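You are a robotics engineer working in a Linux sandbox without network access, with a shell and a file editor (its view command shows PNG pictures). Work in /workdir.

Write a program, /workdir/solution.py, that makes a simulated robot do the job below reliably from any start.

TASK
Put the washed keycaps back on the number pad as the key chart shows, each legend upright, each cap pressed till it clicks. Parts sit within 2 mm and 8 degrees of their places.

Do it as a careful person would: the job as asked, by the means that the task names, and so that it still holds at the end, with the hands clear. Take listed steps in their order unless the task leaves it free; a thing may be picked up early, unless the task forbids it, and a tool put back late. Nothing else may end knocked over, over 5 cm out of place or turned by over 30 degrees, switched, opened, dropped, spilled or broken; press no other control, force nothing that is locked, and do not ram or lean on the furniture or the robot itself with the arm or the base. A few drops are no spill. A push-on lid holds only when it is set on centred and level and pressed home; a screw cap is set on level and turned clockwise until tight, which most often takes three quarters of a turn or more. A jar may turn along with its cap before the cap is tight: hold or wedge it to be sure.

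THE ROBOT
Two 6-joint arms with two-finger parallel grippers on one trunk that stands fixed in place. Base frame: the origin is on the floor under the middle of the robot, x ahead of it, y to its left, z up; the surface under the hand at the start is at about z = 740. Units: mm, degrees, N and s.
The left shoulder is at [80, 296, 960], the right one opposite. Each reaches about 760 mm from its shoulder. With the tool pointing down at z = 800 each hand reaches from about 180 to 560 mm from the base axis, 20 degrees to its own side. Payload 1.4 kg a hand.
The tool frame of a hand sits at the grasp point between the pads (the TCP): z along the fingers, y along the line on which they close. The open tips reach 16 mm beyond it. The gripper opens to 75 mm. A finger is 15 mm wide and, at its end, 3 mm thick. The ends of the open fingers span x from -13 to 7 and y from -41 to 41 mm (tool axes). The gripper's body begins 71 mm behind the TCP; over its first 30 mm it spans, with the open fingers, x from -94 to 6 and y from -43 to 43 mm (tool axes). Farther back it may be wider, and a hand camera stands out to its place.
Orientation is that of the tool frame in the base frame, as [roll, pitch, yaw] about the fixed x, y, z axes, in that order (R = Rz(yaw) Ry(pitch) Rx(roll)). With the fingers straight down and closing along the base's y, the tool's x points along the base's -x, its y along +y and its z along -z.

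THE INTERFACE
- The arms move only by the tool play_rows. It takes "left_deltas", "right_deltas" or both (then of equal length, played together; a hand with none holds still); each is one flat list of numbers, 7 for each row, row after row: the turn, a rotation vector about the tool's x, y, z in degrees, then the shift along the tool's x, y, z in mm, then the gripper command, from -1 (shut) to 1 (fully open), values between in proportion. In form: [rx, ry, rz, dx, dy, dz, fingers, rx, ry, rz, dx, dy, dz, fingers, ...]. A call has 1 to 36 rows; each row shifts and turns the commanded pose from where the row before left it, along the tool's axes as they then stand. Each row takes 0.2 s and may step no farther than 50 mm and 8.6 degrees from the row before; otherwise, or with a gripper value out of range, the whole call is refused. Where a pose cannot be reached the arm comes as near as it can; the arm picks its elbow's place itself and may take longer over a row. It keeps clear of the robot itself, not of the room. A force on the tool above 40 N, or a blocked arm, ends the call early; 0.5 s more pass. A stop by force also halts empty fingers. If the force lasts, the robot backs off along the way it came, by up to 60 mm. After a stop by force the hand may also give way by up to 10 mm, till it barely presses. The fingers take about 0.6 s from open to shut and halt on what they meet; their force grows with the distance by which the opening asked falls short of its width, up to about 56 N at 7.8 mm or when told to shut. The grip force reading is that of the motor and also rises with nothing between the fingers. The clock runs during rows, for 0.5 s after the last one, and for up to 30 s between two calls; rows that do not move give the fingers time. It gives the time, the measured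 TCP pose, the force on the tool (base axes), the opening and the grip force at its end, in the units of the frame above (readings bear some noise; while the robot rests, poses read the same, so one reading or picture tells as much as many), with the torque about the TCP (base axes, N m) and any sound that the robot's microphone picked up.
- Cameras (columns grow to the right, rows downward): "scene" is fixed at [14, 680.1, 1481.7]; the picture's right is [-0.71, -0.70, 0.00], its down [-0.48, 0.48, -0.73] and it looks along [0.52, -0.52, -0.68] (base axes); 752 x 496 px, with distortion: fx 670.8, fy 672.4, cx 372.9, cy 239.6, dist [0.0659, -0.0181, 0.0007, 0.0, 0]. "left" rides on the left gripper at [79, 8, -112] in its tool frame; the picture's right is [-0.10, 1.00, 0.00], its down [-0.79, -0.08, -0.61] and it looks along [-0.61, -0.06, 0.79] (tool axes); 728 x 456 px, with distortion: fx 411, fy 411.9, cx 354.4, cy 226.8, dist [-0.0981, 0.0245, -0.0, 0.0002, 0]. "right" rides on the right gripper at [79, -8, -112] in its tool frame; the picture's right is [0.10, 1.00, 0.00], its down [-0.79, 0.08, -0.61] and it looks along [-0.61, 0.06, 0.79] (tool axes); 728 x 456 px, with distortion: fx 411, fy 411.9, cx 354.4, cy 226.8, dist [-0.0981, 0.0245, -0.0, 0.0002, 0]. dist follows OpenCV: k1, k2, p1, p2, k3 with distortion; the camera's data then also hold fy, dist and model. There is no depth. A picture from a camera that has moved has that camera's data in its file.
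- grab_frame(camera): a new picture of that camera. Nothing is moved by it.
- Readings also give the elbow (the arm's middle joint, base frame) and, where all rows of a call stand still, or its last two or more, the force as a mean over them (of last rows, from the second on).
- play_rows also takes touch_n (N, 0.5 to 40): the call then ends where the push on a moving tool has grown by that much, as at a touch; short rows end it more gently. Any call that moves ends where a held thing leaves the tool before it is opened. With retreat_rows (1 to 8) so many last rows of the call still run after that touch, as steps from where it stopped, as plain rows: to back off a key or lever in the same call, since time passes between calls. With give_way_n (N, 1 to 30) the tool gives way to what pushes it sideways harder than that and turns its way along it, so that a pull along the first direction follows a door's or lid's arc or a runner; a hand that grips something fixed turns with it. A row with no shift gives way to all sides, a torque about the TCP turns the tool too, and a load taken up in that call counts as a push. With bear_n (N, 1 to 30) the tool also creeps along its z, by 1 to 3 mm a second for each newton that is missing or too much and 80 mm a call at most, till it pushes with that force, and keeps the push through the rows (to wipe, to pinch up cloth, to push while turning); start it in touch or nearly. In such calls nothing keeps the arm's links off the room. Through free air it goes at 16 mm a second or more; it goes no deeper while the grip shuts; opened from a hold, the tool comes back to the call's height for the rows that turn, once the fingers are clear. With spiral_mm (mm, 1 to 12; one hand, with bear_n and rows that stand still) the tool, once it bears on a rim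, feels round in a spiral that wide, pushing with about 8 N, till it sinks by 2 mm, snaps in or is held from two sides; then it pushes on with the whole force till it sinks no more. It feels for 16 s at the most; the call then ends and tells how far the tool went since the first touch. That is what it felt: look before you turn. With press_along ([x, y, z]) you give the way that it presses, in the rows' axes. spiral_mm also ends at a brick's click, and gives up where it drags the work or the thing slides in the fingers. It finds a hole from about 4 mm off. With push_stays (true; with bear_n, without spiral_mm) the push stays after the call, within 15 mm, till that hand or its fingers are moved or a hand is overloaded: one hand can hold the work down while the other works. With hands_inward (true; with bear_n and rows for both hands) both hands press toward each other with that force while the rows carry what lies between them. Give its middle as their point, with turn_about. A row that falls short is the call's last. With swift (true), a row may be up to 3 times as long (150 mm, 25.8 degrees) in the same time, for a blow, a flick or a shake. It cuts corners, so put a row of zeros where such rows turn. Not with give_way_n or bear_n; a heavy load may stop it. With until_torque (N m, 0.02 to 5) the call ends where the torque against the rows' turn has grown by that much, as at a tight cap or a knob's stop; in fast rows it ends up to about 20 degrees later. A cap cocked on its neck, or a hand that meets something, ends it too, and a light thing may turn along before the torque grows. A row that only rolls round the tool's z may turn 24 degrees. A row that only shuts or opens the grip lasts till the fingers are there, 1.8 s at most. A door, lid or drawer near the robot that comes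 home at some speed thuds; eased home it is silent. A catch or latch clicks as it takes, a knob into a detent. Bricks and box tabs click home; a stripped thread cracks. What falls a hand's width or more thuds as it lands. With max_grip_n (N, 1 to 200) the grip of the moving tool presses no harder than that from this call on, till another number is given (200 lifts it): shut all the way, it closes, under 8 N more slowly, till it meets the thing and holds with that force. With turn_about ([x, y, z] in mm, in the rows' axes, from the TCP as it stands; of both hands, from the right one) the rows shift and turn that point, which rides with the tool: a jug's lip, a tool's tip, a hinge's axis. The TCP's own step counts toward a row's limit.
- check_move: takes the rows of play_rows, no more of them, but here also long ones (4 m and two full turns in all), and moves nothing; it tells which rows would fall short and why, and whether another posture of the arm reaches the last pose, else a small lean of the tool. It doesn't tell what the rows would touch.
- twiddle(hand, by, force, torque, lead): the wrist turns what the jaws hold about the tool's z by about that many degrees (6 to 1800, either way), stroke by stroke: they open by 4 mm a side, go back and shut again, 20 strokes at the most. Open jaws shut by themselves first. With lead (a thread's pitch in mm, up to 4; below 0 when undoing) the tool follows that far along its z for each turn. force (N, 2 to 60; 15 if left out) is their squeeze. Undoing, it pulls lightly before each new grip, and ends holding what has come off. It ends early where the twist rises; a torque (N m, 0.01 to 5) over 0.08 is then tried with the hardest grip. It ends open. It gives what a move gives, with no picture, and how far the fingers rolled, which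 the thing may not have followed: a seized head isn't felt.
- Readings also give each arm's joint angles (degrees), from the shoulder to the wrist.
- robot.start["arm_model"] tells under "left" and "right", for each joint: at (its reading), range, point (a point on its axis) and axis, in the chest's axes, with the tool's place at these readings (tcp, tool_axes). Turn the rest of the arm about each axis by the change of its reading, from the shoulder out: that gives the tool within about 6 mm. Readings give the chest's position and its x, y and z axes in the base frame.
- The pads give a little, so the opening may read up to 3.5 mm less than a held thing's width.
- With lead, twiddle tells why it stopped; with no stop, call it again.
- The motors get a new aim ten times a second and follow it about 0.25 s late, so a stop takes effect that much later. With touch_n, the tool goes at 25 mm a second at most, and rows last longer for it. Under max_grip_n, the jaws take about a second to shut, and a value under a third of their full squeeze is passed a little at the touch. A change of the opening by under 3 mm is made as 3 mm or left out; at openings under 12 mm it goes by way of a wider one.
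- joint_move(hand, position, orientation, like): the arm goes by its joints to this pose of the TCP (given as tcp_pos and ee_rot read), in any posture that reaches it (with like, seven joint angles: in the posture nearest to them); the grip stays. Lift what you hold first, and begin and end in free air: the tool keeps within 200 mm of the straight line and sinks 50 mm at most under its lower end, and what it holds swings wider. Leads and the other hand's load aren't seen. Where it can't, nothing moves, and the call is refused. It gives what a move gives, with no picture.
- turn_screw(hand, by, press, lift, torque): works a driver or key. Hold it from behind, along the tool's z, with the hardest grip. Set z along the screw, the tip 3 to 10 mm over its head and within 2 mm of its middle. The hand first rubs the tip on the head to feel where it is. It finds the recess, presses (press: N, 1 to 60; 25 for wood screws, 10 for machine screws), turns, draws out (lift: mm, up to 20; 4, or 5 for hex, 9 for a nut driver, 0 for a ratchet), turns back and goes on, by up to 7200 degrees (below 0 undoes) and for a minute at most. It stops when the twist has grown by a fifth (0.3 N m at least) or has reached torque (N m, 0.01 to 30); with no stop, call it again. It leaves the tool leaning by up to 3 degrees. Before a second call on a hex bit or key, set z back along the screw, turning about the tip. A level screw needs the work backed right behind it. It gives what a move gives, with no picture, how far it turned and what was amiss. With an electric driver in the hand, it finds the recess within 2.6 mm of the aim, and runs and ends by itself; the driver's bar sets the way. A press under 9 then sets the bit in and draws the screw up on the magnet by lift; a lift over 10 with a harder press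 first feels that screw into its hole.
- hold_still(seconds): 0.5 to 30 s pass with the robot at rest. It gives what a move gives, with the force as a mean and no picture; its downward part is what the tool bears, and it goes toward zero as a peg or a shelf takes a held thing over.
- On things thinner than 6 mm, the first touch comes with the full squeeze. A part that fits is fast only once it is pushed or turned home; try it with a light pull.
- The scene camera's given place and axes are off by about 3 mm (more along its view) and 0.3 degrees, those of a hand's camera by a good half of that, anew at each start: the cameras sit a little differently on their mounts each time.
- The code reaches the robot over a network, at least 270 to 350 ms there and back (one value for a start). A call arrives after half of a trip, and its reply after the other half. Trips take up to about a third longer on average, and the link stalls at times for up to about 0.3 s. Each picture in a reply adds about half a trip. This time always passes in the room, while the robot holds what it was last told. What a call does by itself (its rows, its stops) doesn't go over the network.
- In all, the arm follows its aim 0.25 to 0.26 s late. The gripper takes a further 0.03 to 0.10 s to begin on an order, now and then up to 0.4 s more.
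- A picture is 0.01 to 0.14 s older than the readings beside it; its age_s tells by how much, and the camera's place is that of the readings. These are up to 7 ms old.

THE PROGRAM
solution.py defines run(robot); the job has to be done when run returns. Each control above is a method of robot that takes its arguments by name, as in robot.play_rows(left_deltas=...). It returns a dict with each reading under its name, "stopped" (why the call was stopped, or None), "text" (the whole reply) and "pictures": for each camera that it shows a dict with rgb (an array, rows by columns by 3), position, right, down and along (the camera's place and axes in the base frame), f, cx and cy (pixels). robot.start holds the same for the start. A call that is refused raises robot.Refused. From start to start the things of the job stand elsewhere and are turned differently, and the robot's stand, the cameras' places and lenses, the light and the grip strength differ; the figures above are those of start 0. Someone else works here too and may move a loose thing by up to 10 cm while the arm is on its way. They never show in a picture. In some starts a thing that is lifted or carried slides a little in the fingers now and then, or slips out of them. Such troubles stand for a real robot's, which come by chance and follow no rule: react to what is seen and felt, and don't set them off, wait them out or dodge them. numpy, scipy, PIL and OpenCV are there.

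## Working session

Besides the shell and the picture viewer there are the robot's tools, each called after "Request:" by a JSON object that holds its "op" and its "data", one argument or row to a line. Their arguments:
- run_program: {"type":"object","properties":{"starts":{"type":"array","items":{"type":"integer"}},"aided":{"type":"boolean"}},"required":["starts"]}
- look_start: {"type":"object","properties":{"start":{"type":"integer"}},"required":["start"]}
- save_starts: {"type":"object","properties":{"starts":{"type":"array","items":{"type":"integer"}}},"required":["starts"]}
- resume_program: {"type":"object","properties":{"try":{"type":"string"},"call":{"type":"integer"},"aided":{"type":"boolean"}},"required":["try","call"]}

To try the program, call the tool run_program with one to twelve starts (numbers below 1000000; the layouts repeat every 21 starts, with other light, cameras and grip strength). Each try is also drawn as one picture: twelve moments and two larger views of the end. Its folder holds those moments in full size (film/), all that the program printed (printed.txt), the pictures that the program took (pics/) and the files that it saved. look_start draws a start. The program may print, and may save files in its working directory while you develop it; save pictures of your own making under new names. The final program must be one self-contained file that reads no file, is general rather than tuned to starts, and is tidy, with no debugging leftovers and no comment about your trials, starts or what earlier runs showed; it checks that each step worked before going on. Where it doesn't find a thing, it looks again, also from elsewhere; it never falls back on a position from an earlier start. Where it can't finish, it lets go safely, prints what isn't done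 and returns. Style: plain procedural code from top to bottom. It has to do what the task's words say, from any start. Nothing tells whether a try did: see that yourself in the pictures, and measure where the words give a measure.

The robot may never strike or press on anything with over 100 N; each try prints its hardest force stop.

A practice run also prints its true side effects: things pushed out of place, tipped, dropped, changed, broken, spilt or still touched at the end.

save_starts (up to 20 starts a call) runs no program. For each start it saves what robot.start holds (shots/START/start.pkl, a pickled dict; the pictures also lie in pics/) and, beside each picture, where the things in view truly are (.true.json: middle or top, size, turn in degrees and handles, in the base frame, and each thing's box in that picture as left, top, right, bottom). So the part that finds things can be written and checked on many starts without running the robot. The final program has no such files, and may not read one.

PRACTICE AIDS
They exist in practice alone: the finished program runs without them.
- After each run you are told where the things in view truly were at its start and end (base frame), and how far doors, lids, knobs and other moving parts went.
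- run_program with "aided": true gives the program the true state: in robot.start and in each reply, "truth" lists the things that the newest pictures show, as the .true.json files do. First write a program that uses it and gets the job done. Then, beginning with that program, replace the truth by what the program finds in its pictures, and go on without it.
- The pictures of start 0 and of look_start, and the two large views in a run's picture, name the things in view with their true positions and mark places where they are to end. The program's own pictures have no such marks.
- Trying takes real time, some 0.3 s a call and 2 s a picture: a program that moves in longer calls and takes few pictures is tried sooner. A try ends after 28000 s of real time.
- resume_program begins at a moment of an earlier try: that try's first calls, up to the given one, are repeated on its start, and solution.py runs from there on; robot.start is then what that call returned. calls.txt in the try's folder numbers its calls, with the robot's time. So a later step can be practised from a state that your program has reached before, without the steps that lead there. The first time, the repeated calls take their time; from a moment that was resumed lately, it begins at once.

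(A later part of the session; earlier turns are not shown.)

```bash
cd /workdir && cat src/a_geom.py src/c_motion.py
```

```text
"""Put the keycaps back on the number pad, guided by the hand cameras.

Units are mm and degrees. Poses are 4 x 4 matrices. A cap's frame sits in the middle
of its underside, x towards the top of its legend; the pad's frame sits on the table
under the middle of the keys, x towards the maker's name.
"""
from collections import Counter
from functools import cache, partial
from itertools import product
from types import SimpleNamespace

import cv2
import numpy as np
from numpy.linalg import inv, norm
from scipy.ndimage import gaussian_filter1d, maximum_filter1d
from scipy.optimize import linear_sum_assignment

TABLE_Z = 740.0
PITCH = 19.05
PLATE_Z = 16.0
STEM_TOP = 28.3
SEAT_Z = 24.0
CAP_HEIGHT = 12.3
UPRIGHT, ON_SIDE, ON_TOP = 0, 101, 180

# The key chart: row (towards the back) and column (towards the left), in key pitches.
CHART = {"Num": (2, 1.5), "/": (2, 0.5), "*": (2, -0.5), "-": (2, -1.5),
         "7": (1, 1.5), "8": (1, 0.5), "9": (1, -0.5), "+": (0.5, -1.5),
         "4": (0, 1.5), "5": (0, 0.5), "6": (0, -0.5),
         "1": (-1, 1.5), "2": (-1, 0.5), "3": (-1, -0.5), "Enter": (-1.5, -1.5),
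         "0": (-2, 1), ".": (-2, -0.5)}

MAT, CASE, PLATE, BLACK, RED, LIGHT, DARK, ORANGE, FINGER, DARK_TIPPED = range(10)
COLOURS = np.array([(62, 108, 78), (60, 74, 92), (130, 138, 132), (22, 26, 28), (125, 35, 35),
                    (128, 143, 114), (56, 70, 66), (160, 85, 25), (38, 42, 40), (56, 70, 66)], float)

HANDS = ("left", "right")
JOINTS = [0, 1, 3, 4, 5, 6]
FRICTION = np.array([0.46, 1.4, 0.5, 0.7, 0.64, 0.6])
STIFFNESS = np.array([1.4, 1.4, 1.4, 0.2, 0.2, 0.2])
SHOULDER_OUT, UPPER_ARM, FOREARM, WRIST_LINK, WRIST, STRAIGHT_ELBOW = 20, 264, 252.2, 74, (-44, 0, -166.25), 13.76
MOUNT = {"left": (-28.46, -31.36, 91.76, 79, 8, -112), "right": (-30.59, -27.72, 81.1, 79, -8, -112)}

S = SimpleNamespace()


# ---------------------------------------------------------------- poses

def turn(vector):
    return cv2.Rodrigues(np.radians(np.asarray(vector, float)))[0]


def turn_vector(R):
    sine = np.array([R[2, 1] - R[1, 2], R[0, 2] - R[2, 0], R[1, 0] - R[0, 1]]) / 2
    size, cosine = norm(sine), (np.trace(R) - 1) / 2
    if cosine < -0.99:
        return np.degrees(cv2.Rodrigues(np.ascontiguousarray(R))[0].ravel())
    return np.degrees(sine * (np.arctan2(size, cosine) / size if size > 1e-9 else 1))


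def frame(R, position):
    T = np.eye(4)
    T[:3, :3], T[:3, 3] = R, position
    return T


def pose(six):
    return frame(turn(six[:3]), six[3:])


def six(T):
    return np.r_[turn_vector(T[:3, :3]), T[:3, 3]]


def shift(x, y, z):
    return frame(np.eye(3), (x, y, z))


def flat(x, y, yaw, z=TABLE_Z):
    return pose((0, 0, yaw, x, y, z))


def yaw_of(T):
    return np.degrees(np.arctan2(T[1, 0], T[0, 0]))


def wrap(angle, period=360):
    return (angle + period / 2) % period - period / 2


def apply(T, points):
    return np.asarray(points, float) @ T[:3, :3].T + T[:3, 3]


def difference(A, B):
    """The turn and the shift, in the outer frame, that take pose B to pose A."""
    return np.r_[turn_vector(A[:3, :3] @ B[:3, :3].T), A[:3, 3] - B[:3, 3]]


def moved(T, change):
    return frame(turn(change[:3]) @ T[:3, :3], T[:3, 3] + change[3:])


# ---------------------------------------------------------------- arm kinematics

def forward(hand, q):
    """The tool's pose at joint angles q, and its change for a degree of each joint."""
    model = S.robot.start["arm_model"][hand]
    R, t, points, axes = np.eye(3), np.array(S.robot.start["chest position"]), [], []
    for angle, i in zip(q, JOINTS):
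        axis, point = np.array(model["axis"][i]), np.array(model["point"][i])
        axis /= norm(axis)
        points.append(R @ point + t)
        axes.append(R @ axis)
        step = turn(axis * (angle - model["at"][i]))
        t, R = t + R @ (point - step @ point), R @ step
    u, _, v = np.linalg.svd(R @ np.array(model["tool_axes"]).T)
    T = frame(u @ v, R @ model["tcp"] + t)
    return T, np.c_[axes, np.radians(np.cross(axes, T[:3, 3] - points))].T


def arm_base(hand):
    return np.add(S.robot.start["chest position"], S.robot.start["arm_model"][hand]["point"][0]) * (1, 1, 0)


def inverse(hand, T):
    """Joint angles for a tool pose, elbow up. Beyond its reach the arm points at the pose."""
    mirror = 1 if hand == "left" else -1
    wrist = apply(T, WRIST) - arm_base(hand)
    heading = np.degrees(np.arctan2(wrist[1], wrist[0]))
    M = turn((0, 0, -heading)) @ T[:3, :3] * (-1, 1, -1)
    pitch, side, roll = np.arctan2(M[0, 2], M[2, 2]), -np.arcsin(M[1, 2]), np.arctan2(M[1, 0], M[1, 1])
    out = norm(wrist[:2]) + WRIST_LINK * np.sin(pitch) - SHOULDER_OUT
    up = wrist[2] + WRIST_LINK * np.cos(pitch) - S.robot.start["chest position"][2]
    bend = np.arccos(np.clip((out ** 2 + up ** 2 - UPPER_ARM ** 2 - FOREARM ** 2) / (2 * UPPER_ARM * FOREARM), -1, 1))
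    lean = np.arctan2(out, up) - np.arctan2(FOREARM * np.sin(bend), UPPER_ARM + FOREARM * np.cos(bend))
    lean, bend, pitch, side, roll = np.degrees([lean, bend, pitch, side, roll])
    bend += STRAIGHT_ELBOW
    return np.array([-mirror * heading, lean, bend, 180 + pitch - lean - bend, 90 + mirror * side, mirror * roll])


def read_pose(reply, hand):
    roll, pitch, yaw = reply[hand + "_ee_rot"]
    return frame(turn((0, 0, yaw)) @ turn((0, pitch, 0)) @ turn((roll, 0, 0)), reply[hand + "_tcp_pos"])


# ---------------------------------------------------------------- where the hands truly are

# Per arm the filter holds: four joint offsets that turn the tool, an offset of its place in the base
# and in the tool frame, five terms that vary with posture, and a local rest that fades as the arm moves.
ARM_SPREAD = np.r_[0.8, 3.5, 3.5, 3.5, [4] * 6, [2] * 5]
LOCAL_SPREAD = np.array([0.35, 0.35, 0.35, 1.5, 1.5, 1.5])
ARM_STATE = {"left": slice(0, 21), "right": slice(21, 42)}
LOCAL_STATE = {"left": slice(15, 21), "right": slice(36, 42)}
PAD_STATE = slice(42, 45)


def error_terms(hand, q):
    """How the filter's state turns and shifts the tool at joint angles q."""
    T, J = forward(hand, q)
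    terms = np.zeros((6, 45))
    arm = terms[:, ARM_STATE[hand]]
    arm[:3, :4] = J[:3, [0, 3, 4, 5]]
    arm[3:, 4:15] = np.c_[np.eye(3), T[:3, :3] - S.home[hand][0][:3, :3], (J - S.home[hand][1])[3:, :5]]
    arm[:, 15:] = np.eye(6)
    return terms


def pose_at(hand, q):
    """Where the tool truly stands at the joint readings q."""
    return moved(forward(hand, q)[0], error_terms(hand, q) @ S.state)


def tool_pose(hand):
    return moved(S.read[hand], error_terms(hand, S.joints[hand]) @ S.state)


def camera_pose(hand):
    return tool_pose(hand) @ S.mount[hand]


def joints_for(hand, T):
    """The joint readings at which the tool truly stands at T."""
    q = inverse(hand, T)
    for _ in range(2):
        q = inverse(hand, moved(T, -error_terms(hand, q) @ S.state))
    return q


def pad_pose():
    return flat(*S.state[PAD_STATE])


def learn(hand, seen, on_pad=False):
    """Update the filter from a fitted thing that lies flat on the table, or from the pad as a landmark."""
    tool = tool_pose(hand)
    found = tool @ S.mount[hand] @ seen.T
    expected = pad_pose() if on_pad else flat(found[0, 3], found[1, 3], yaw_of(found))
    terms = error_terms(hand, S.joints[hand])
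    terms[3:] += np.radians(np.cross(terms[:3].T, found[:3, 3] - tool[:3, 3])).T
    terms[[3, 4, 2], PAD_STATE] = -np.eye(3)
    axes = np.kron(np.eye(2), found[:3, :3])
    floor = np.diag(np.square([0.15] * 3 + [0.2] * 3 if on_pad else [2] * 3 + [0.5] * 3))
    noise = axes @ inv(seen.information + 1e-4 * np.eye(6)) @ axes.T * 0.6 + floor
    rows = slice(None) if on_pad else [0, 1, 5]
    terms, noise, error = terms[rows], noise[rows][:, rows], difference(expected, found)[rows]
    if error @ np.linalg.solve(terms @ S.doubt @ terms.T + noise, error) > 35:
        print("      SURPRISE", on_pad, error)  #DEV
        if not on_pad:
            return
        S.doubt[PAD_STATE, PAD_STATE] += np.diag(np.square([50, 50, 20]))
    gain = S.doubt @ terms.T @ inv(terms @ S.doubt @ terms.T + noise)
    S.state = S.state + gain @ error
    S.doubt = S.doubt - gain @ terms @ S.doubt
    S.doubt = (S.doubt + S.doubt.T) / 2


def take_pose(hand, T, q):
    """Note a new reading of the tool's pose; what was learnt locally fades with the way gone."""
    at, J = forward(hand, q)
    q = q + np.linalg.solve(J, difference(T, at))
    keep, local = np.exp(-(norm(q - S.joints[hand]) + 0.2) / 25), LOCAL_STATE[hand]
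    S.state[local] *= keep
    S.doubt[local] *= keep
    S.doubt[:, local] *= keep
    S.doubt[local, local] += np.diag((1 - keep ** 2) * LOCAL_SPREAD ** 2)
    S.read[hand], S.joints[hand] = T, q


def take_reading(reply):
    S.reading = reply
    for hand in HANDS:
        take_pose(hand, read_pose(reply, hand), np.array(reply[hand + "_joint angles"])[JOINTS])


def begin(robot):
    S.robot, S.reading = robot, robot.start
    S.read = {hand: read_pose(robot.start, hand) for hand in HANDS}
    S.joints = {hand: np.array(robot.start[hand + "_joint angles"])[JOINTS] for hand in HANDS}
    S.aim, S.aim_joints = dict(S.read), dict(S.joints)
    S.opening = {hand: S.reading[hand + "_width"] for hand in HANDS}
    S.mount = {hand: pose(MOUNT[hand]) for hand in HANDS}
    S.calibrated, S.fresh = {hand: 0 for hand in HANDS}, {hand: 0 for hand in HANDS}
    S.seated, S.caps, S.held, S.pad_found = set(), [], None, False
    S.tries, S.trim, S.pad_before, S.mislaid = Counter(), np.zeros(6), None, None
    S.bare, S.parked = np.zeros(MAP.shape[:2], bool), set()
    S.home = {hand: forward(hand, (0, 40, 80, 40, 90, 0)) for hand in HANDS}
    S.state = np.zeros(45)
    S.doubt = np.diag(np.r_[ARM_SPREAD, LOCAL_SPREAD, ARM_SPREAD, LOCAL_SPREAD, 100, 100, 20] ** 2)
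    S.unknown, S.views = search_area(), survey_views()


# ---------------------------------------------------------------- moving

LIFTING, WRIST_JOINTS = [1, 3], [3, 4, 5]
FIRM, GENTLE = 25, 4


def friction(hand, q):
    """How far each joint's aim must lead it before it moves. The shoulder's grows as the arm reaches out."""
    radius = norm((forward(hand, q)[0][:3, 3] - arm_base(hand))[:2])
    return FRICTION + (0, np.interp(radius, (250, 340, 470, 640), (-0.7, -0.28, 0.02, 0.3)), 0, 0, 0, 0)


def send(hand, aims, **options):
    """Aim the joints at a list of angles, a row each; an entry may also be a new opening. Gives what was heard."""
    S.parked.discard(hand)
    S.fresh[hand] -= 1
    rows = []
    for aim in aims:
        if np.ndim(aim) == 0:
            S.opening[hand], aim = aim, S.aim_joints[hand]
        step = six(inv(S.aim[hand]) @ forward(hand, aim)[0])
        parts = int(max(norm(step[:3]) / 7.5, norm(step[3:]) / 40)) + 1
        for between in np.linspace(S.aim_joints[hand], aim, parts + 1)[1:]:
            T = forward(hand, between)[0]
            rows.append([*six(inv(S.aim[hand]) @ T), min(S.opening[hand] / 37.5 - 1, 1)])
            S.aim[hand] = T
        S.aim_joints[hand] = aim
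    heard = ""
    for first in range(0, len(rows), 36):
        take_reading(S.robot.play_rows(**{hand + "_deltas": np.ravel(rows[first:first + 36]).tolist()}, **options))
        heard += " ".join(line for line in S.reading["text"].splitlines() if line.startswith("heard"))
        if S.reading["stopped"] or "out of reach" in S.reading["text"]:
            S.aim[hand], S.aim_joints[hand], S.fresh[hand] = S.read[hand], S.joints[hand], 0
            break
    trace(hand, len(rows))  #DEV
    return heard


def renew_aim(hand):
    """When the commanded pose is in doubt, send the arm to where it stands, so that it is known exactly."""
    if S.fresh[hand] > 0:
        return
    try:
        reply = S.robot.joint_move(hand=hand, position=S.reading[hand + "_tcp_pos"],
                                   orientation=S.reading[hand + "_ee_rot"])
    except S.robot.Refused:
        print("      RENEW REFUSED")  #DEV
        return
    S.aim[hand], S.aim_joints[hand], S.fresh[hand] = S.read[hand], S.joints[hand], 40
    take_reading(reply)


def play(hand, path):
    """Lead the joints through a list of angles with their friction made up for, and leave them slack."""
    aims, side = [], np.zeros(6)
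    for before, q in zip([S.joints[hand]] + path, path):
        side = np.clip(side + (q - before) / 0.1, -1, 1)
        aims.append(q + side * friction(hand, q))
    send(hand, aims + aims[-1:] + path[-1:], max_grip_n=GENTLE)
    if (abs(S.joints[hand] - path[-1]) > FRICTION + 0.6).any():
        S.fresh[hand] = 0


def grip_pose(tilt, ahead, height):
    """The tool's pose over a point: leaning outwards, the fingers' lowest corners so far ahead and above."""
    R = turn((0, 180 - tilt, 0))
    return frame(R, (ahead, 0, height) - R @ TIP)


def eased(start, end, count):
    return [start + (end - start) * (1 - np.cos(a)) / 2 for a in np.linspace(0, np.pi, count + 1)[1:]]


def tip_error(hand, q, T):
    return difference(T @ shift(*TIP), pose_at(hand, q) @ shift(*TIP))


def solved(hand, q, T, joints, scale=np.diag([0.02, 0.02, 0.2, 1, 1, 1])):
    """The angles that, from q and by these joints alone, bring the fingertips nearest to where they are at T."""
    q = q.copy()
    for _ in range(3):
        q[joints] += np.linalg.lstsq(scale @ forward(hand, q)[1][:, joints], scale @ tip_error(hand, q, T))[0]
    return q


def raised(hand, q, height):
    return solved(hand, q, shift(0, 0, height) @ pose_at(hand, q), LIFTING)


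def rise(hand, height):
    play(hand, [raised(hand, S.joints[hand], height * part) for part in (0.04, 0.1, 0.2, 0.35, 0.6, 1)])


def settle(hand, q, height):
    """Come down on to joint angles q from this height, allowing for how far the last descents here missed."""
    renew_aim(hand)
    end = q - S.trim
    top = raised(hand, end, height)
    short = pose_at(hand, top)[2, 3] - tool_pose(hand)[2, 3]
    start = [raised(hand, S.joints[hand], short)] if short > 0 else []
    play(hand, start + [top + (end - top) * part for part in (0, 0, 0.35, 0.65, 0.87, 1)])
    S.trim = S.trim + np.clip(S.joints[hand] - q, -1, 1) * (0, 0.5, 0.15, 0.3, 0, 0)
    print("      miss", S.joints[hand] - q)  #DEV


def reach(hand, T, height, tolerance):
    """Bring the fingertips to within a tolerance of a pose: ahead, aside and in height.

    The joints stick and slip, so as few as will do are used: kicks of the wrist, or else a new descent."""
    scale = np.kron(np.eye(2), turn((0, 0, -yaw_of(T)))) / np.r_[3, 3, 2, tolerance][:, None]
    error = lambda q: abs(scale @ tip_error(hand, q, T)).max()
    kick, step = np.ones(6), np.zeros(6)
    for attempt in range(8):
        q, allowed = S.joints[hand], 1 + 0.06 * attempt
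        print("      reach", scale @ tip_error(hand, q, T))  #DEV
        if error(q) < allowed or attempt and S.reading["stopped"]:
            return
        last, step = step, solved(hand, q, T, WRIST_JOINTS, scale) - q
        if error(q + step) < allowed - 0.25 and abs(step[3:5]).max() < 1.2:
            step[abs(step) < 0.08] = 0
            kick = np.where(step * last > 0.5 * last ** 2, kick + 0.15, 1)
            send(hand, [q + step + np.sign(step) * kick * FRICTION] * 3 + [q + step])
        else:
            goal, step = solved(hand, q, T, [1] + WRIST_JOINTS, scale), np.zeros(6)
            settle(hand, goal if error(goal) < 0.75 else joints_for(hand, T), height)


def lower(hand, T, beyond, squeeze=GENTLE):
    """Go straight down to a pose and aim so far beyond it, so that what is met is pressed lightly."""
    q, end = S.joints[hand], solved(hand, S.joints[hand], T, LIFTING)
    past = raised(hand, end, -beyond)
    path = eased(q, end, 8)[1:-1] + [end + (past - end) * part for part in (0, 0.3, 0.6, 1, 1)]
    return send(hand, [p + np.sign(past - q) * friction(hand, q) for p in path], max_grip_n=squeeze)


def push(hand, force):
    """Press straight down on what holds the tool up, by aiming each joint as far ahead as its spring needs."""
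    give = -np.degrees(forward(hand, S.joints[hand])[1][5]) / 1000 / STIFFNESS
    aim = S.joints[hand] + give * force + friction(hand, S.joints[hand]) * (0, 1, 1, 0, 0, 0)
    return send(hand, np.linspace(S.aim_joints[hand], aim, 5)[[1, 2, 3, 4, 4]])


def ease_off(hand):
    """Take the push off the tool, so that it stays where it is when the fingers open."""
    send(hand, [(S.aim_joints[hand] + S.joints[hand]) / 2, S.joints[hand], S.joints[hand]])
```

```bash
cd /workdir && cat src/b_edges.py src/d_see.py src/e_legend.py
```

```text
# ---------------------------------------------------------------- solid models

EDGES = np.array([(0, 1), (1, 2), (2, 3), (3, 0), (4, 5), (5, 6), (6, 7), (7, 4), (0, 4), (1, 5), (2, 6), (3, 7)])
FACES = np.array([(0, 1, 5), (1, 2, 6), (2, 3, 7), (3, 0, 4), (4, 5, 6), (0, 2, 1)])
TOP_FACE = 4


def block(middle, foot, top, z0, z1):
    """The eight corners of a tapered block with the given half sizes at foot and top."""
    signs = np.array([(1, 1), (-1, 1), (-1, -1), (1, -1)])
    return np.r_[np.c_[signs * foot + middle, [z0] * 4], np.c_[signs * top + middle, [z1] * 4]]


def colour_of(key):
    return ORANGE if key == "Enter" else DARK if key in ("Num", "/", "*", "-", "+") else LIGHT


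def extra_size(key):
    return np.array([key in ("+", "Enter"), key == "0"]) * PITCH / 2


def cap_corners(key):
    return block((0, 0), 9 + extra_size(key), 6.87 + extra_size(key), 0, CAP_HEIGHT)


def resting(key, roll):
    """The pose of a cap that rests at the origin, rolled backwards by so much about its longer axis."""
    R = turn((0, -roll, 0)) @ turn((0, 0, 90 if roll and extra_size(key)[0] else 0))
    corners = cap_corners(key) @ R.T
    return frame(R, -np.r_[corners[:, :2].mean(0), corners[:, 2].min()])


def cap_model(key, roll=0):
    colour = DARK_TIPPED if roll and colour_of(key) == DARK else colour_of(key)
    return apply(resting(key, roll), cap_corners(key))[None], np.array([colour])


def symmetry(key, roll):
    """The least turn on the table after which a cap's outline is the same."""
    return 360 if roll % 180 else 180 if extra_size(key).any() else 90


def seat(key):
    return shift(*np.multiply(CHART[key], PITCH), SEAT_Z)


def pad_model(seated):
    solids = [block((5.27, 0), (62, 46.13), (62, 46.13), 2, PLATE_Z - 0.8),
              block((0, 0), (48.62, 39.05), (48.62, 39.05), PLATE_Z - 0.02, PLATE_Z)]
    colours = [CASE, PLATE]
    for key in CHART:
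        at = seat(key)[:2, 3]
        solids.append(block(at, 6.96, 5.32, PLATE_Z, PLATE_Z + 4.67))
        solids.append(block(at, (2.6, 3.35), (2.6, 3.35), PLATE_Z + 4.67, PLATE_Z + 8.04))
        colours += [BLACK, RED]
        if key in seated:
            solids.append(apply(seat(key), cap_corners(key)))
            colours.append(colour_of(key))
        else:
            solids += [block(at, half, half, PLATE_Z + 8.04, STEM_TOP) for half in ((1.95, 0.55), (0.55, 1.95))]
            colours += [RED, RED]
    return np.array(solids), np.array(colours)


TIP = np.array([6.4, 0, 15.0])


def gripper_model(width):
    """Both fingers and the gripper's body, in the tool frame."""
    solids = []
    for inner in (-width / 2 - 1e-3, width / 2 + 1e-3):
        rings = [[(front, inner, z), (back, inner, z),
                  (back, inner + np.sign(inner) * thick, z), (front, inner + np.sign(inner) * thick, z)]
                 for front, back, thick, z in ((6.4, -5.3, 2.75, 14.8), (6.2, -25.4, 7.56, -11.3), (7, -42.8, 23.95, -53.2))]
        solids += [rings[1] + rings[0], rings[2] + rings[1]]
    half = (50, 62)
    solids.append(block((-44, 0), half, half, -85, -57))
    return np.array(solids, float), np.full(5, FINGER)


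def placed(T, model):
    return apply(T, model[0]), model[1]


def joined(models):
    return np.concatenate([m[0] for m in models]), np.concatenate([m[1] for m in models])


# ---------------------------------------------------------------- fitting models to a picture

def contrast(a, b):
    """The direction of the change of colour from b to a; against the mat, without what shading would give."""
    change, other = COLOURS[a] - COLOURS[b], a + b - MAT
    if MAT in (a, b) and other != FINGER:
        shaded = COLOURS[MAT if other in (LIGHT, ORANGE) else other]
        part = 1 if other in (LIGHT, ORANGE, DARK_TIPPED) else 0.85
        change = change - part * shaded * (change @ shaded) / (shaded @ shaded)
    return change / max(norm(change), 1)


CONTRAST = np.array([[contrast(a, b) for b in range(len(COLOURS))] for a in range(len(COLOURS))])


def project(picture, points):
    x, y = points[..., 0] / points[..., 2], points[..., 1] / points[..., 2]
    k1, k2, p1, p2, k3 = picture["dist"]
    r = x * x + y * y
    return np.stack([picture["f"] * (x * k + 2 * p1 * x * y + p2 * (r + 2 * x * x)) + picture["cx"],
                     picture["fy"] * (y * k + p1 * (r + 2 * y * y) + 2 * p2 * x * y) + picture["cy"]], -1)


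def rays(picture, pixels):
    K = np.array([[picture["f"], 0, picture["cx"]], [0, picture["fy"], picture["cy"]], [0, 0, 1]])
    plain = cv2.undistortPoints(np.asarray(pixels, float).reshape(-1, 1, 2), K, np.asarray(picture["dist"], float))
    return np.c_[plain[:, 0], np.ones(len(plain))]


def cast(solids, directions):
    """For each ray from the camera: the depth, solid and face that it meets first."""
    a, b, c = (solids[:, FACES[:, i]] for i in range(3))
    normals = np.cross(b - a, c - a)
    normals *= np.sign((normals * (a - solids.mean(1)[:, None])).sum(2))[..., None]
    offsets = (normals * a).sum(2)
    outline = solids[..., :2] / np.maximum(solids[..., 2:], 1)
    depth, solid, face = np.full(len(directions), 1e9), np.full(len(directions), -1), np.zeros(len(directions), int)
    x, y = directions[:, 0], directions[:, 1]
    for i, (low, high) in enumerate(zip(outline.min(1), outline.max(1))):
        k = np.nonzero((x >= low[0]) & (x <= high[0]) & (y >= low[1]) & (y <= high[1]))[0]
        slope = directions[k] @ normals[i].T
        t = offsets[i] / np.where(abs(slope) < 1e-9, 1e-9, slope)
        entry = np.where(slope < 0, t, 0)
        first = entry.max(1)
        hit = (first < np.where(slope >= 0, t, 1e9).min(1)) & (first < depth[k])
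        depth[k[hit]], solid[k[hit]], face[k[hit]] = first[hit], i, entry.argmax(1)[hit]
    return depth, solid, face


def edge_points(picture, scene, count, spacing=3.0):
    """Points on the visible edges of the scene's first solids, their normals, and the change of colour across."""
    solids, colours = scene
    starts, ends = (solids[:count, EDGES[:, i]].reshape(-1, 3) for i in range(2))
    across = ends / ends[:, 2:] - starts / starts[:, 2:]
    length = norm(across, axis=1) * picture["f"] * (np.minimum(starts[:, 2], ends[:, 2]) > 20)
    n = np.clip((length - 2) // spacing, 0, 150).astype(int)
    edge = np.repeat(np.arange(len(n)), n)
    part = (np.arange(len(edge)) - np.repeat(np.cumsum(n) - n, n) + 1) / (n[edge] + 1)
    points = starts[edge] + (ends - starts)[edge] * part[:, None]
    normals = across[edge][:, [1, 0, 2]] * (-1, 1, 0) / norm(across[edge], axis=1)[:, None]
    directions, pixels = points / points[:, 2:], project(picture, points)
    inside = ((pixels > 4) & (pixels < np.array(picture["rgb"].shape[1::-1]) - 5) & (abs(directions[:, :2]) < 1.2)).all(1)
    points, normals, directions = points[inside], normals[inside], directions[inside]
    probes = [directions + normals * offset / picture["f"] for offset in (0, 0.3, -0.3, 1.6, -1.6)]
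    depth, solid, _ = (a.reshape(5, -1) for a in cast(solids, np.vstack(probes)))
    seen = np.r_[colours, MAT][solid]
    good = (depth[0] > points[:, 2] - 0.3) & (seen[1] == seen[3]) & (seen[2] == seen[4]) & (seen[1] != seen[2])
    return points[good], normals[good], CONTRAST[seen[1], seen[2]][good]


def find_edges(picture, points, normals, change, reach):
    """Search across each model edge for the picture's edge: its place, direction and weight."""
    pixels = project(picture, points)
    normals = project(picture, points + normals * 0.01) - pixels
    normals /= norm(normals, axis=1)[:, None]
    steps = np.arange(-reach - 2, reach + 2.01, 0.25)
    line = (pixels[:, None] + normals[:, None] * steps[:, None]).astype(np.float32)
    values = cv2.remap(picture["rgb"], line[..., 0], line[..., 1], cv2.INTER_CUBIC, borderMode=cv2.BORDER_REPLICATE)
    profile = np.einsum("nsc,nc->ns", values, change)
    slope = gaussian_filter1d(profile, 2.5, axis=1, order=1) * 4
    i, k = np.arange(len(slope)), 8 + (slope * np.exp(-0.5 * (steps / (1.5 * reach)) ** 2))[:, 8:-8].argmax(1)
    for _ in range(2):
        k = k + np.where(slope[i, k + 1] > slope[i, k], 1, np.where(slope[i, k - 1] > slope[i, k], -1, 0))
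    before, peak, after = slope[i, k - 1], slope[i, k], slope[i, k + 1]
    offset = steps[k] + np.clip(0.5 * (before - after) / np.minimum(before - 2 * peak + after, -1e-6), -1, 1) / 4
    weight = np.minimum(peak / 10, 1) * ((peak > 2.5) & (peak >= before) & (peak >= after))
    return pixels + normals * offset[:, None], normals, weight


def slid(picture, T, model, others, reach):
    """Slide a model across the picture, by up to so many pixels, to where its edges match best."""
    points, normals, change = edge_points(picture, joined([placed(T, model)] + others), len(model[0]), 5.0)
    if len(points) < 10:
        return T
    smooth = cv2.GaussianBlur(picture["rgb"], (0, 0), 1.2)
    steps = np.arange(-reach, reach + 0.1, 1.5)
    moves = np.dstack(np.meshgrid(steps, steps)).reshape(-1, 2)
    pixels = project(picture, points)[:, None] + moves
    ahead, behind = (cv2.remap(smooth, (pixels + side * normals[:, None, :2]).astype(np.float32), None,
                               cv2.INTER_LINEAR, borderMode=cv2.BORDER_REPLICATE) for side in (1.5, -1.5))
    match = np.tanh(np.einsum("nsc,nc->ns", ahead - behind, change) / 25).mean(0)
    return shift(*moves[match.argmax()] * points[:, 2].mean() / picture["f"], 0) @ T


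def fit(picture, T, model, others, spread, reaches=(6, 4, 2, 2)):
    """Refine a model's pose T in the camera's frame by its edges.

    spread is how far T may be off, about and along the model's own axes. Gives the pose,
    the information that the picture holds on it, and the share and count of matching edges."""
    guess, prior = T, np.diag(1 / np.square(np.array(spread, float)))
    for reach in reaches:
        points, normals, change = edge_points(picture, joined([placed(T, model)] + others), len(model[0]))
        if len(points) < 10:
            return SimpleNamespace(T=guess, information=np.zeros((6, 6)), share=0.0, count=0, points=0)
        found, normals, strength = find_edges(picture, points, normals, change, reach)
        points = apply(inv(T), points)
        pixels = project(picture, apply(T, points))
        J = np.stack([((project(picture, apply(T @ pose(d / 100), points)) - pixels) * normals).sum(1) * 100
                      for d in np.eye(6)], 1)
        for _ in range(4):
            error = ((found - project(picture, apply(T, points))) * normals).sum(1)
            weight = strength / (1 + (4 * error / reach) ** 2)
            information = J.T @ (J * weight[:, None])
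            T = T @ pose(np.linalg.solve(information + prior, J.T @ (weight * error) + prior @ six(inv(T) @ guess)))
    good = (strength > 0) & (abs(error) < 0.8)
    if DEBUG:  #DEV
        picture.setdefault("marks", []).append((found - normals * error[:, None], good))  #DEV
    return SimpleNamespace(T=T, information=information, share=good.mean(), count=int(good.sum()), points=len(good))


# ---------------------------------------------------------------- finding things

def developed(picture):
    """A copy of the picture with its colours balanced on the green mat, and a mask of what is not mat."""
    rgb = picture["rgb"].astype(np.float32)
    smooth = cv2.GaussianBlur(rgb, (0, 0), 1.0)
    logs = np.log(smooth + 3)
    hue = logs[..., 1:2] - logs[..., ::2]
    green = (hue[..., 0] > 0.2) & (hue.sum(2) > 0.5) & (hue[..., 1] > 0.05)
    if not green.any():
        green[:] = True
    mask = (np.median(hue[green], axis=0) - hue > (0.16, 0.2)).any(2).astype(np.uint8)
    for operation in (cv2.MORPH_OPEN, cv2.MORPH_CLOSE):
        mask = cv2.morphologyEx(mask, operation, np.ones((3, 3), np.uint8))
    gain = COLOURS[MAT] / np.maximum(np.median(smooth[green], axis=0), 1)
    return dict(picture, rgb=rgb * gain.astype(np.float32), things=mask > 0)


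def snapshot(hand, tag=""):
    reply = S.robot.grab_frame(camera=hand)
    picture = developed(reply["pictures"][hand])
    keep(hand, picture, reply, tag)  #DEV
    return picture


def own_gripper(hand):
    return placed(inv(S.mount[hand]), gripper_model(S.reading[hand + "_width"]))


def calibrate(hand, picture):
    """Find how the camera truly sits on the hand, from the outline of the open fingers."""
    solids, colours = gripper_model(S.reading[hand + "_width"])
    given = inv(pose(MOUNT[hand]))
    seen = fit(picture, given, (solids[:4], colours[:4]), [placed(given, (solids[4:], colours[4:]))],
               (0.1, 0.1, 0.1, 4, 4, 4), (12, 8, 5, 3, 2, 2))
    if seen.count > S.calibrated[hand]:
        S.mount[hand], S.calibrated[hand] = inv(seen.T), seen.count
    return seen


def outline_mask(picture, solids, margin=0):
    mask = np.zeros(picture["rgb"].shape[:2], np.uint8)
    for solid in solids:
        line = solid[EDGES[:, 0]] + (solid[EDGES[:, 1]] - solid[EDGES[:, 0]]) * np.linspace(0, 1, 5)[:, None, None]
        line = line[line[..., 2] > 5]
        line = line[(abs(line[:, :2]) < 1.6 * line[:, 2:]).all(1)]
        if len(line) > 2:
            hull = cv2.convexHull((project(picture, line) * 16).round().astype(np.int32))
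            cv2.fillConvexPoly(mask, hull, 1, shift=4)
    return cv2.dilate(mask, np.ones((2 * margin + 1,) * 2, np.uint8)) > 0


def on_plane(picture, camera, pixel, z):
    direction = camera[:3, :3] @ rays(picture, pixel)[0]
    return camera[:3, 3] + direction * (z - camera[2, 3]) / min(direction[2], -0.05)


def sampled(picture, image, points):
    """The image at points given in the camera's frame; zero where they are out of view."""
    ahead = (abs(points[..., :2]) < 1.3 * points[..., 2:]).all(-1)
    pixels = np.where(ahead[..., None], project(picture, np.where(ahead[..., None], points, 1)), -9)
    return cv2.remap(np.asarray(image, np.float32), pixels.astype(np.float32), None, cv2.INTER_LINEAR)


def search_pad(hand, picture, front):
    """Look for the pad anywhere in the picture, by comparing its drawn likeness with a view from above."""
    camera, model = camera_pose(hand), pad_model(S.seated)
    step, level = 1.5, TABLE_Z + 20
    x, y = np.meshgrid(np.arange(250, 800, step), np.arange(-250, 450, step), indexing="ij")
    points = apply(inv(camera), np.dstack([x, y, np.full_like(x, level)]))
    known = sampled(picture, ~outline_mask(picture, joined(front)[0], 5), points)[..., None] > 0.99
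    view = (sampled(picture, picture["rgb"] / COLOURS[MAT], points) - 1) * known
    view = cv2.GaussianBlur(np.clip(view, -1, 1.2), (0, 0), 1.2)
    near = np.dstack([*np.meshgrid(*[np.arange(-60, 61) * step] * 2, indexing="ij"), np.zeros((121, 121))])
    guesses = []
    for yaw in range(-30, 31, 6):
        place = np.array([520, 100, level])
        for _ in range(2):
            directions = apply(inv(camera), place + near).reshape(-1, 3)
            solids = placed(inv(camera) @ flat(*place[:2], yaw), model)[0]
            hit = cast(solids, directions / np.maximum(directions[:, 2:], 1))[1]
            likeness = (COLOURS[np.r_[model[1], MAT][hit]] / COLOURS[MAT] - 1).reshape(121, 121, 3)
            likeness = cv2.GaussianBlur(likeness.astype(np.float32), (0, 0), 1.2)
            match = cv2.matchTemplate(view, likeness, cv2.TM_CCORR_NORMED)
            i, j = np.unravel_index(np.nan_to_num(match).argmax(), match.shape)
            place = np.array([x[i + 60, 0], y[0, j + 60], level])
        guesses.append((match[i, j], flat(*place[:2], yaw)))
    guesses.sort(key=lambda guess: -guess[0])
    fits = [fit(picture, inv(camera) @ T, model, front, (6, 6, 6, 15, 15, 15), (8, 6, 4, 3, 2, 2))
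            for _, T in guesses[:3]]
    return max(fits, key=lambda seen: seen.share * seen.count)


def farther(T, distance):
    return shift(*T[:3, 3] * distance / norm(T[:3, 3])) @ T


def fit_cap(picture, T, kind, roll, others, spread):
    """Fit a cap by its edges. Pale caps look a little larger, and so nearer, than they are; dark ones smaller."""
    nearer = -1.2 if colour_of(kind) == DARK else 1.15
    seen = fit(picture, farther(T, -nearer), cap_model(kind, roll), others, spread, (4, 3, 2, 2))
    seen.T, seen.kind, seen.roll = farther(seen.T, nearer), kind, roll
    return seen


def kinds_like(pixels):
    """A key of each shape that comes in the colour of these pixels."""
    red, _, blue = np.median(pixels, axis=0)
    if blue < 0.75 * red:
        return ["Enter"]
    red, _, blue = np.median(pixels[pixels.sum(1) >= np.percentile(pixels.sum(1), 55)], axis=0)
    return ["1", "0"] if blue < 1.055 * red else ["-", "+"]


def fit_patch(picture, camera, patch, hidden, front, roll):
    """Fit a cap that lies this way up to a patch of the picture that is of about a cap's size."""
    pixels = np.argwhere(patch)
    middle, (top, left), (bottom, right) = pixels.mean(0)[::-1], np.maximum(pixels.min(0) - 30, 0), pixels.max(0) + 30
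    part, shown = patch[top:bottom, left:right], ~hidden[top:bottom, left:right]
    tries = []
    for kind in kinds_like(picture["rgb"][patch]):
        corners = cap_model(kind, roll)[0][0]
        place = on_plane(picture, camera, middle, TABLE_Z + corners[:, 2].mean())
        for yaw in range(0, symmetry(kind, roll), 10):
            T = flat(*place[:2], yaw)
            hull = cv2.convexHull(project(picture, apply(inv(camera) @ T, corners)).astype(np.float32))
            moments = cv2.moments(hull)
            centre = np.array([moments["m10"], moments["m01"]]) / moments["m00"]
            T[:2, 3] += (place - on_plane(picture, camera, centre, place[2]))[:2]
            drawn = np.zeros(part.shape, np.uint8)
            cv2.fillConvexPoly(drawn, ((hull + middle - centre - (left, top)) * 16).astype(np.int32), 1, shift=4)
            both = drawn[part].sum()
            tries.append((both / (len(pixels) + drawn[shown].sum() - both), kind, T))
    tries.sort(key=lambda t: -t[0])
    other_ways = [t for t in tries if abs(wrap(yaw_of(t[2]) - yaw_of(tries[0][2]))) > 45 and roll == ON_SIDE]
    fits = []
    for overlap, kind, T in tries[:1] + other_ways[:1]:
        fits.append(fit_cap(picture, inv(camera) @ T, kind, roll, front, (1.5, 1.5, 10, 5, 5, 5)))
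        fits[-1].overlap = overlap
    return max(fits, key=merit)


def merit(seen):
    return seen.share + 2 * seen.overlap


def find_caps(hand, picture, front):
    """Fit a cap to each cap-sized patch on the mat; front lists the models of what else is in view."""
    camera, hidden = camera_pose(hand), outline_mask(picture, joined(front)[0], 4)
    rim = np.pad(hidden[3:-3, 3:-3], 3, constant_values=True)
    rim = cv2.dilate(rim.astype(np.uint8), np.ones((3, 3), np.uint8)) > 0
    count, labels, stats, middles = cv2.connectedComponentsWithStats((picture["things"] & ~hidden).astype(np.uint8))
    found = []
    for i in range(1, count):
        distance = apply(inv(camera), on_plane(picture, camera, middles[i], TABLE_Z + 6))[2]
        if not 150 < stats[i, 4] * (distance / picture["f"]) ** 2 < 1500 or distance > 450:
            continue
        patch = labels == i
        whole = rim[patch].sum() < 0.8 * np.sqrt(stats[i, 4])
        seen = fit_patch(picture, camera, patch, hidden, front, UPRIGHT)
        if whole and norm(seen.T[:3, 3]) < 340 and read_legend(top_face(picture, seen.T, seen.kind), seen.kind) is None:
            seen = max([seen] + [fit_patch(picture, camera, patch, hidden, front, roll) for roll in (ON_SIDE, ON_TOP)],
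                       key=merit)
        seen.whole = whole and seen.overlap > 0.7
        if seen.overlap > 0.6 and seen.share > 0.5 or whole and seen.overlap > 0.75:
            found.append(seen)
    return found


# ---------------------------------------------------------------- reading legends

# Each legend as pen strokes, in tenths of a millimetre to the right of and above the cap's middle.
STROKES = {
    "Num": "-49,-15 -49,18 -26,-15 -26,18 | -13,9 -12,-12 -5,-14 4,-13 4,9 | 18,-15 19,8 33,7 33,-15 | 33,7 47,8 49,-15",
    "/": "-7,-36 7,36",
    "*": "-2,15 -2,28 | -17,18 -2,15 12,18 | -11,2 -2,15 7,2",
    "-": "-28,15 30,15",
    "+": "-29,6 29,6 | 0,-23 0,35",
    ".": "0,-28 0,-30",
    "Enter": "-34,14 -51,14 -51,-13 -34,-13 | -51,1 -36,1 | -22,-14 -22,5 -6,5 -6,-14 | 7,12 7,-14 "
             "| 32,-12 20,-12 20,4 32,4 35,-3 20,-3 | 46,-13 46,6 51,7",
    "0": "0,33 13,28 19,10 19,-10 13,-28 0,-33 -13,-28 -19,-10 -19,10 -13,28 0,33",
    "1": "-15,24 3,33 3,-31 | -16,-31 21,-31",
    "2": "-19,21 -9,31 5,31 17,22 13,6 -14,-19 -21,-32 19,-32",
    "3": "-18,23 -9,32 10,31 19,19 9,1 -2,1 | 9,1 20,-16 14,-30 -7,-33 -20,-22",
    "4": "13,-32 13,32 5,29 -25,-17 22,-17",
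    "5": "17,33 -15,33 -17,2 3,7 17,3 22,-16 12,-30 -6,-32 -19,-23",
    "6": "16,25 2,33 -13,27 -20,6 -16,-25 -1,-33 16,-28 19,-8 11,3 -3,4 -20,-5 | -25,-50 25,-50",
    "7": "-19,32 22,32 0,-8 -6,-33",
    "8": "0,2 13,7 19,21 9,33 -9,33 -19,21 -13,7 0,2 15,-4 21,-19 11,-32 -11,-32 -21,-19 -15,-4 0,2",
    "9": "-19,-24 -6,-32 12,-27 20,-2 14,27 0,34 -17,29 -21,9 -11,-4 8,-3 19,8 | -25,-50 25,-50"}
KEYS = list(CHART)
UNLIKELY = 40.0


def drawn_legend(key):
    """A key's legend at four pixels to the millimetre."""
    ink = np.zeros((720, 720), np.uint8)
    for stroke in STROKES[key].split("|"):
        points = np.array([point.split(",") for point in stroke.split()], int) * (4, -4) + 360
        cv2.polylines(ink, [points], False, 255, 30 if key in ("Num", "Enter", "*") else 46)
    ink = cv2.resize(ink, (72, 72), interpolation=cv2.INTER_AREA).astype(np.float32)
    return (ink + ink[::-1, ::-1]) / 2 if key in ("0", "/") else ink


LEGENDS = {key: drawn_legend(key) for key in KEYS}
SHIFTS = np.dstack(np.meshgrid(*[np.arange(-12, 13)] * 2, indexing="ij"))


def top_face(picture, T, kind):
    """The ink on the top of the cap at T without its shading, how the camera blurs it, and how much it can tell."""
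    steps = (23.5 - np.arange(48)) / 4
    points = apply(T, np.dstack([*np.meshgrid(steps, steps, indexing="ij"), np.full((48, 48), CAP_HEIGHT)]))
    grey = sampled(picture, picture["rgb"].mean(2), points)
    ink, shading = -np.log(grey + 5) if colour_of(kind) == LIGHT else grey, norm(T[:3, 3]) / 30
    pixels = project(picture, points)
    spread = np.c_[pixels[25, 24] - pixels[24, 24], pixels[24, 25] - pixels[24, 24]]
    blur = np.exp(-0.5 * np.square(SHIFTS[4:-4, 4:-4] @ spread.T / 0.8).sum(2)).astype(np.float32)
    return SimpleNamespace(ink=ink - cv2.GaussianBlur(ink, (0, 0), shading), shading=shading, blur=blur,
                           worth=min(abs(np.linalg.det(spread)) * 150, 60))


def likeness(face, key, quarter):
    """How well a face matches a legend turned by so many quarters, at each of the shifts."""
    legend = cv2.filter2D(np.rot90(LEGENDS[key], quarter), -1, face.blur)
    legend -= cv2.GaussianBlur(legend, (0, 0), face.shading)
    return np.maximum(cv2.matchTemplate(legend, face.ink, cv2.TM_CCOEFF_NORMED), 0)


def legend_shift(face, key, quarter=0, least=0.68):
    """How far from its place on the face the legend appears, ahead and aside; very far if it does not."""
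    match = likeness(face, key, quarter)
    S.match = match.max(), SHIFTS.reshape(-1, 2)[match.argmax()] / 4  #DEV
    return SHIFTS.reshape(-1, 2)[match.argmax()] / 4 if match.max() > least else np.full(2, 99.0)


def read_legend(face, kind):
    """For each key and quarter turn: how unlikely it is that the face shows that legend. None if it shows none."""
    doubt = np.full((len(KEYS), 4), np.inf)
    for i, key in enumerate(KEYS):
        for quarter in range(4):
            if colour_of(key) == colour_of(kind) and (np.roll(extra_size(key), quarter) == extra_size(kind)).all():
                doubt[i, quarter] = (face.worth * np.log(1.02 - likeness(face, key, quarter) ** 2)
                                     + 0.35 * np.square(SHIFTS).sum(2)).min()
    i, quarter = divmod(doubt.argmin(), 4)
    return np.minimum(doubt - doubt.min(), UNLIKELY) if norm(legend_shift(face, KEYS[i], quarter)) < 1.5 else None
```

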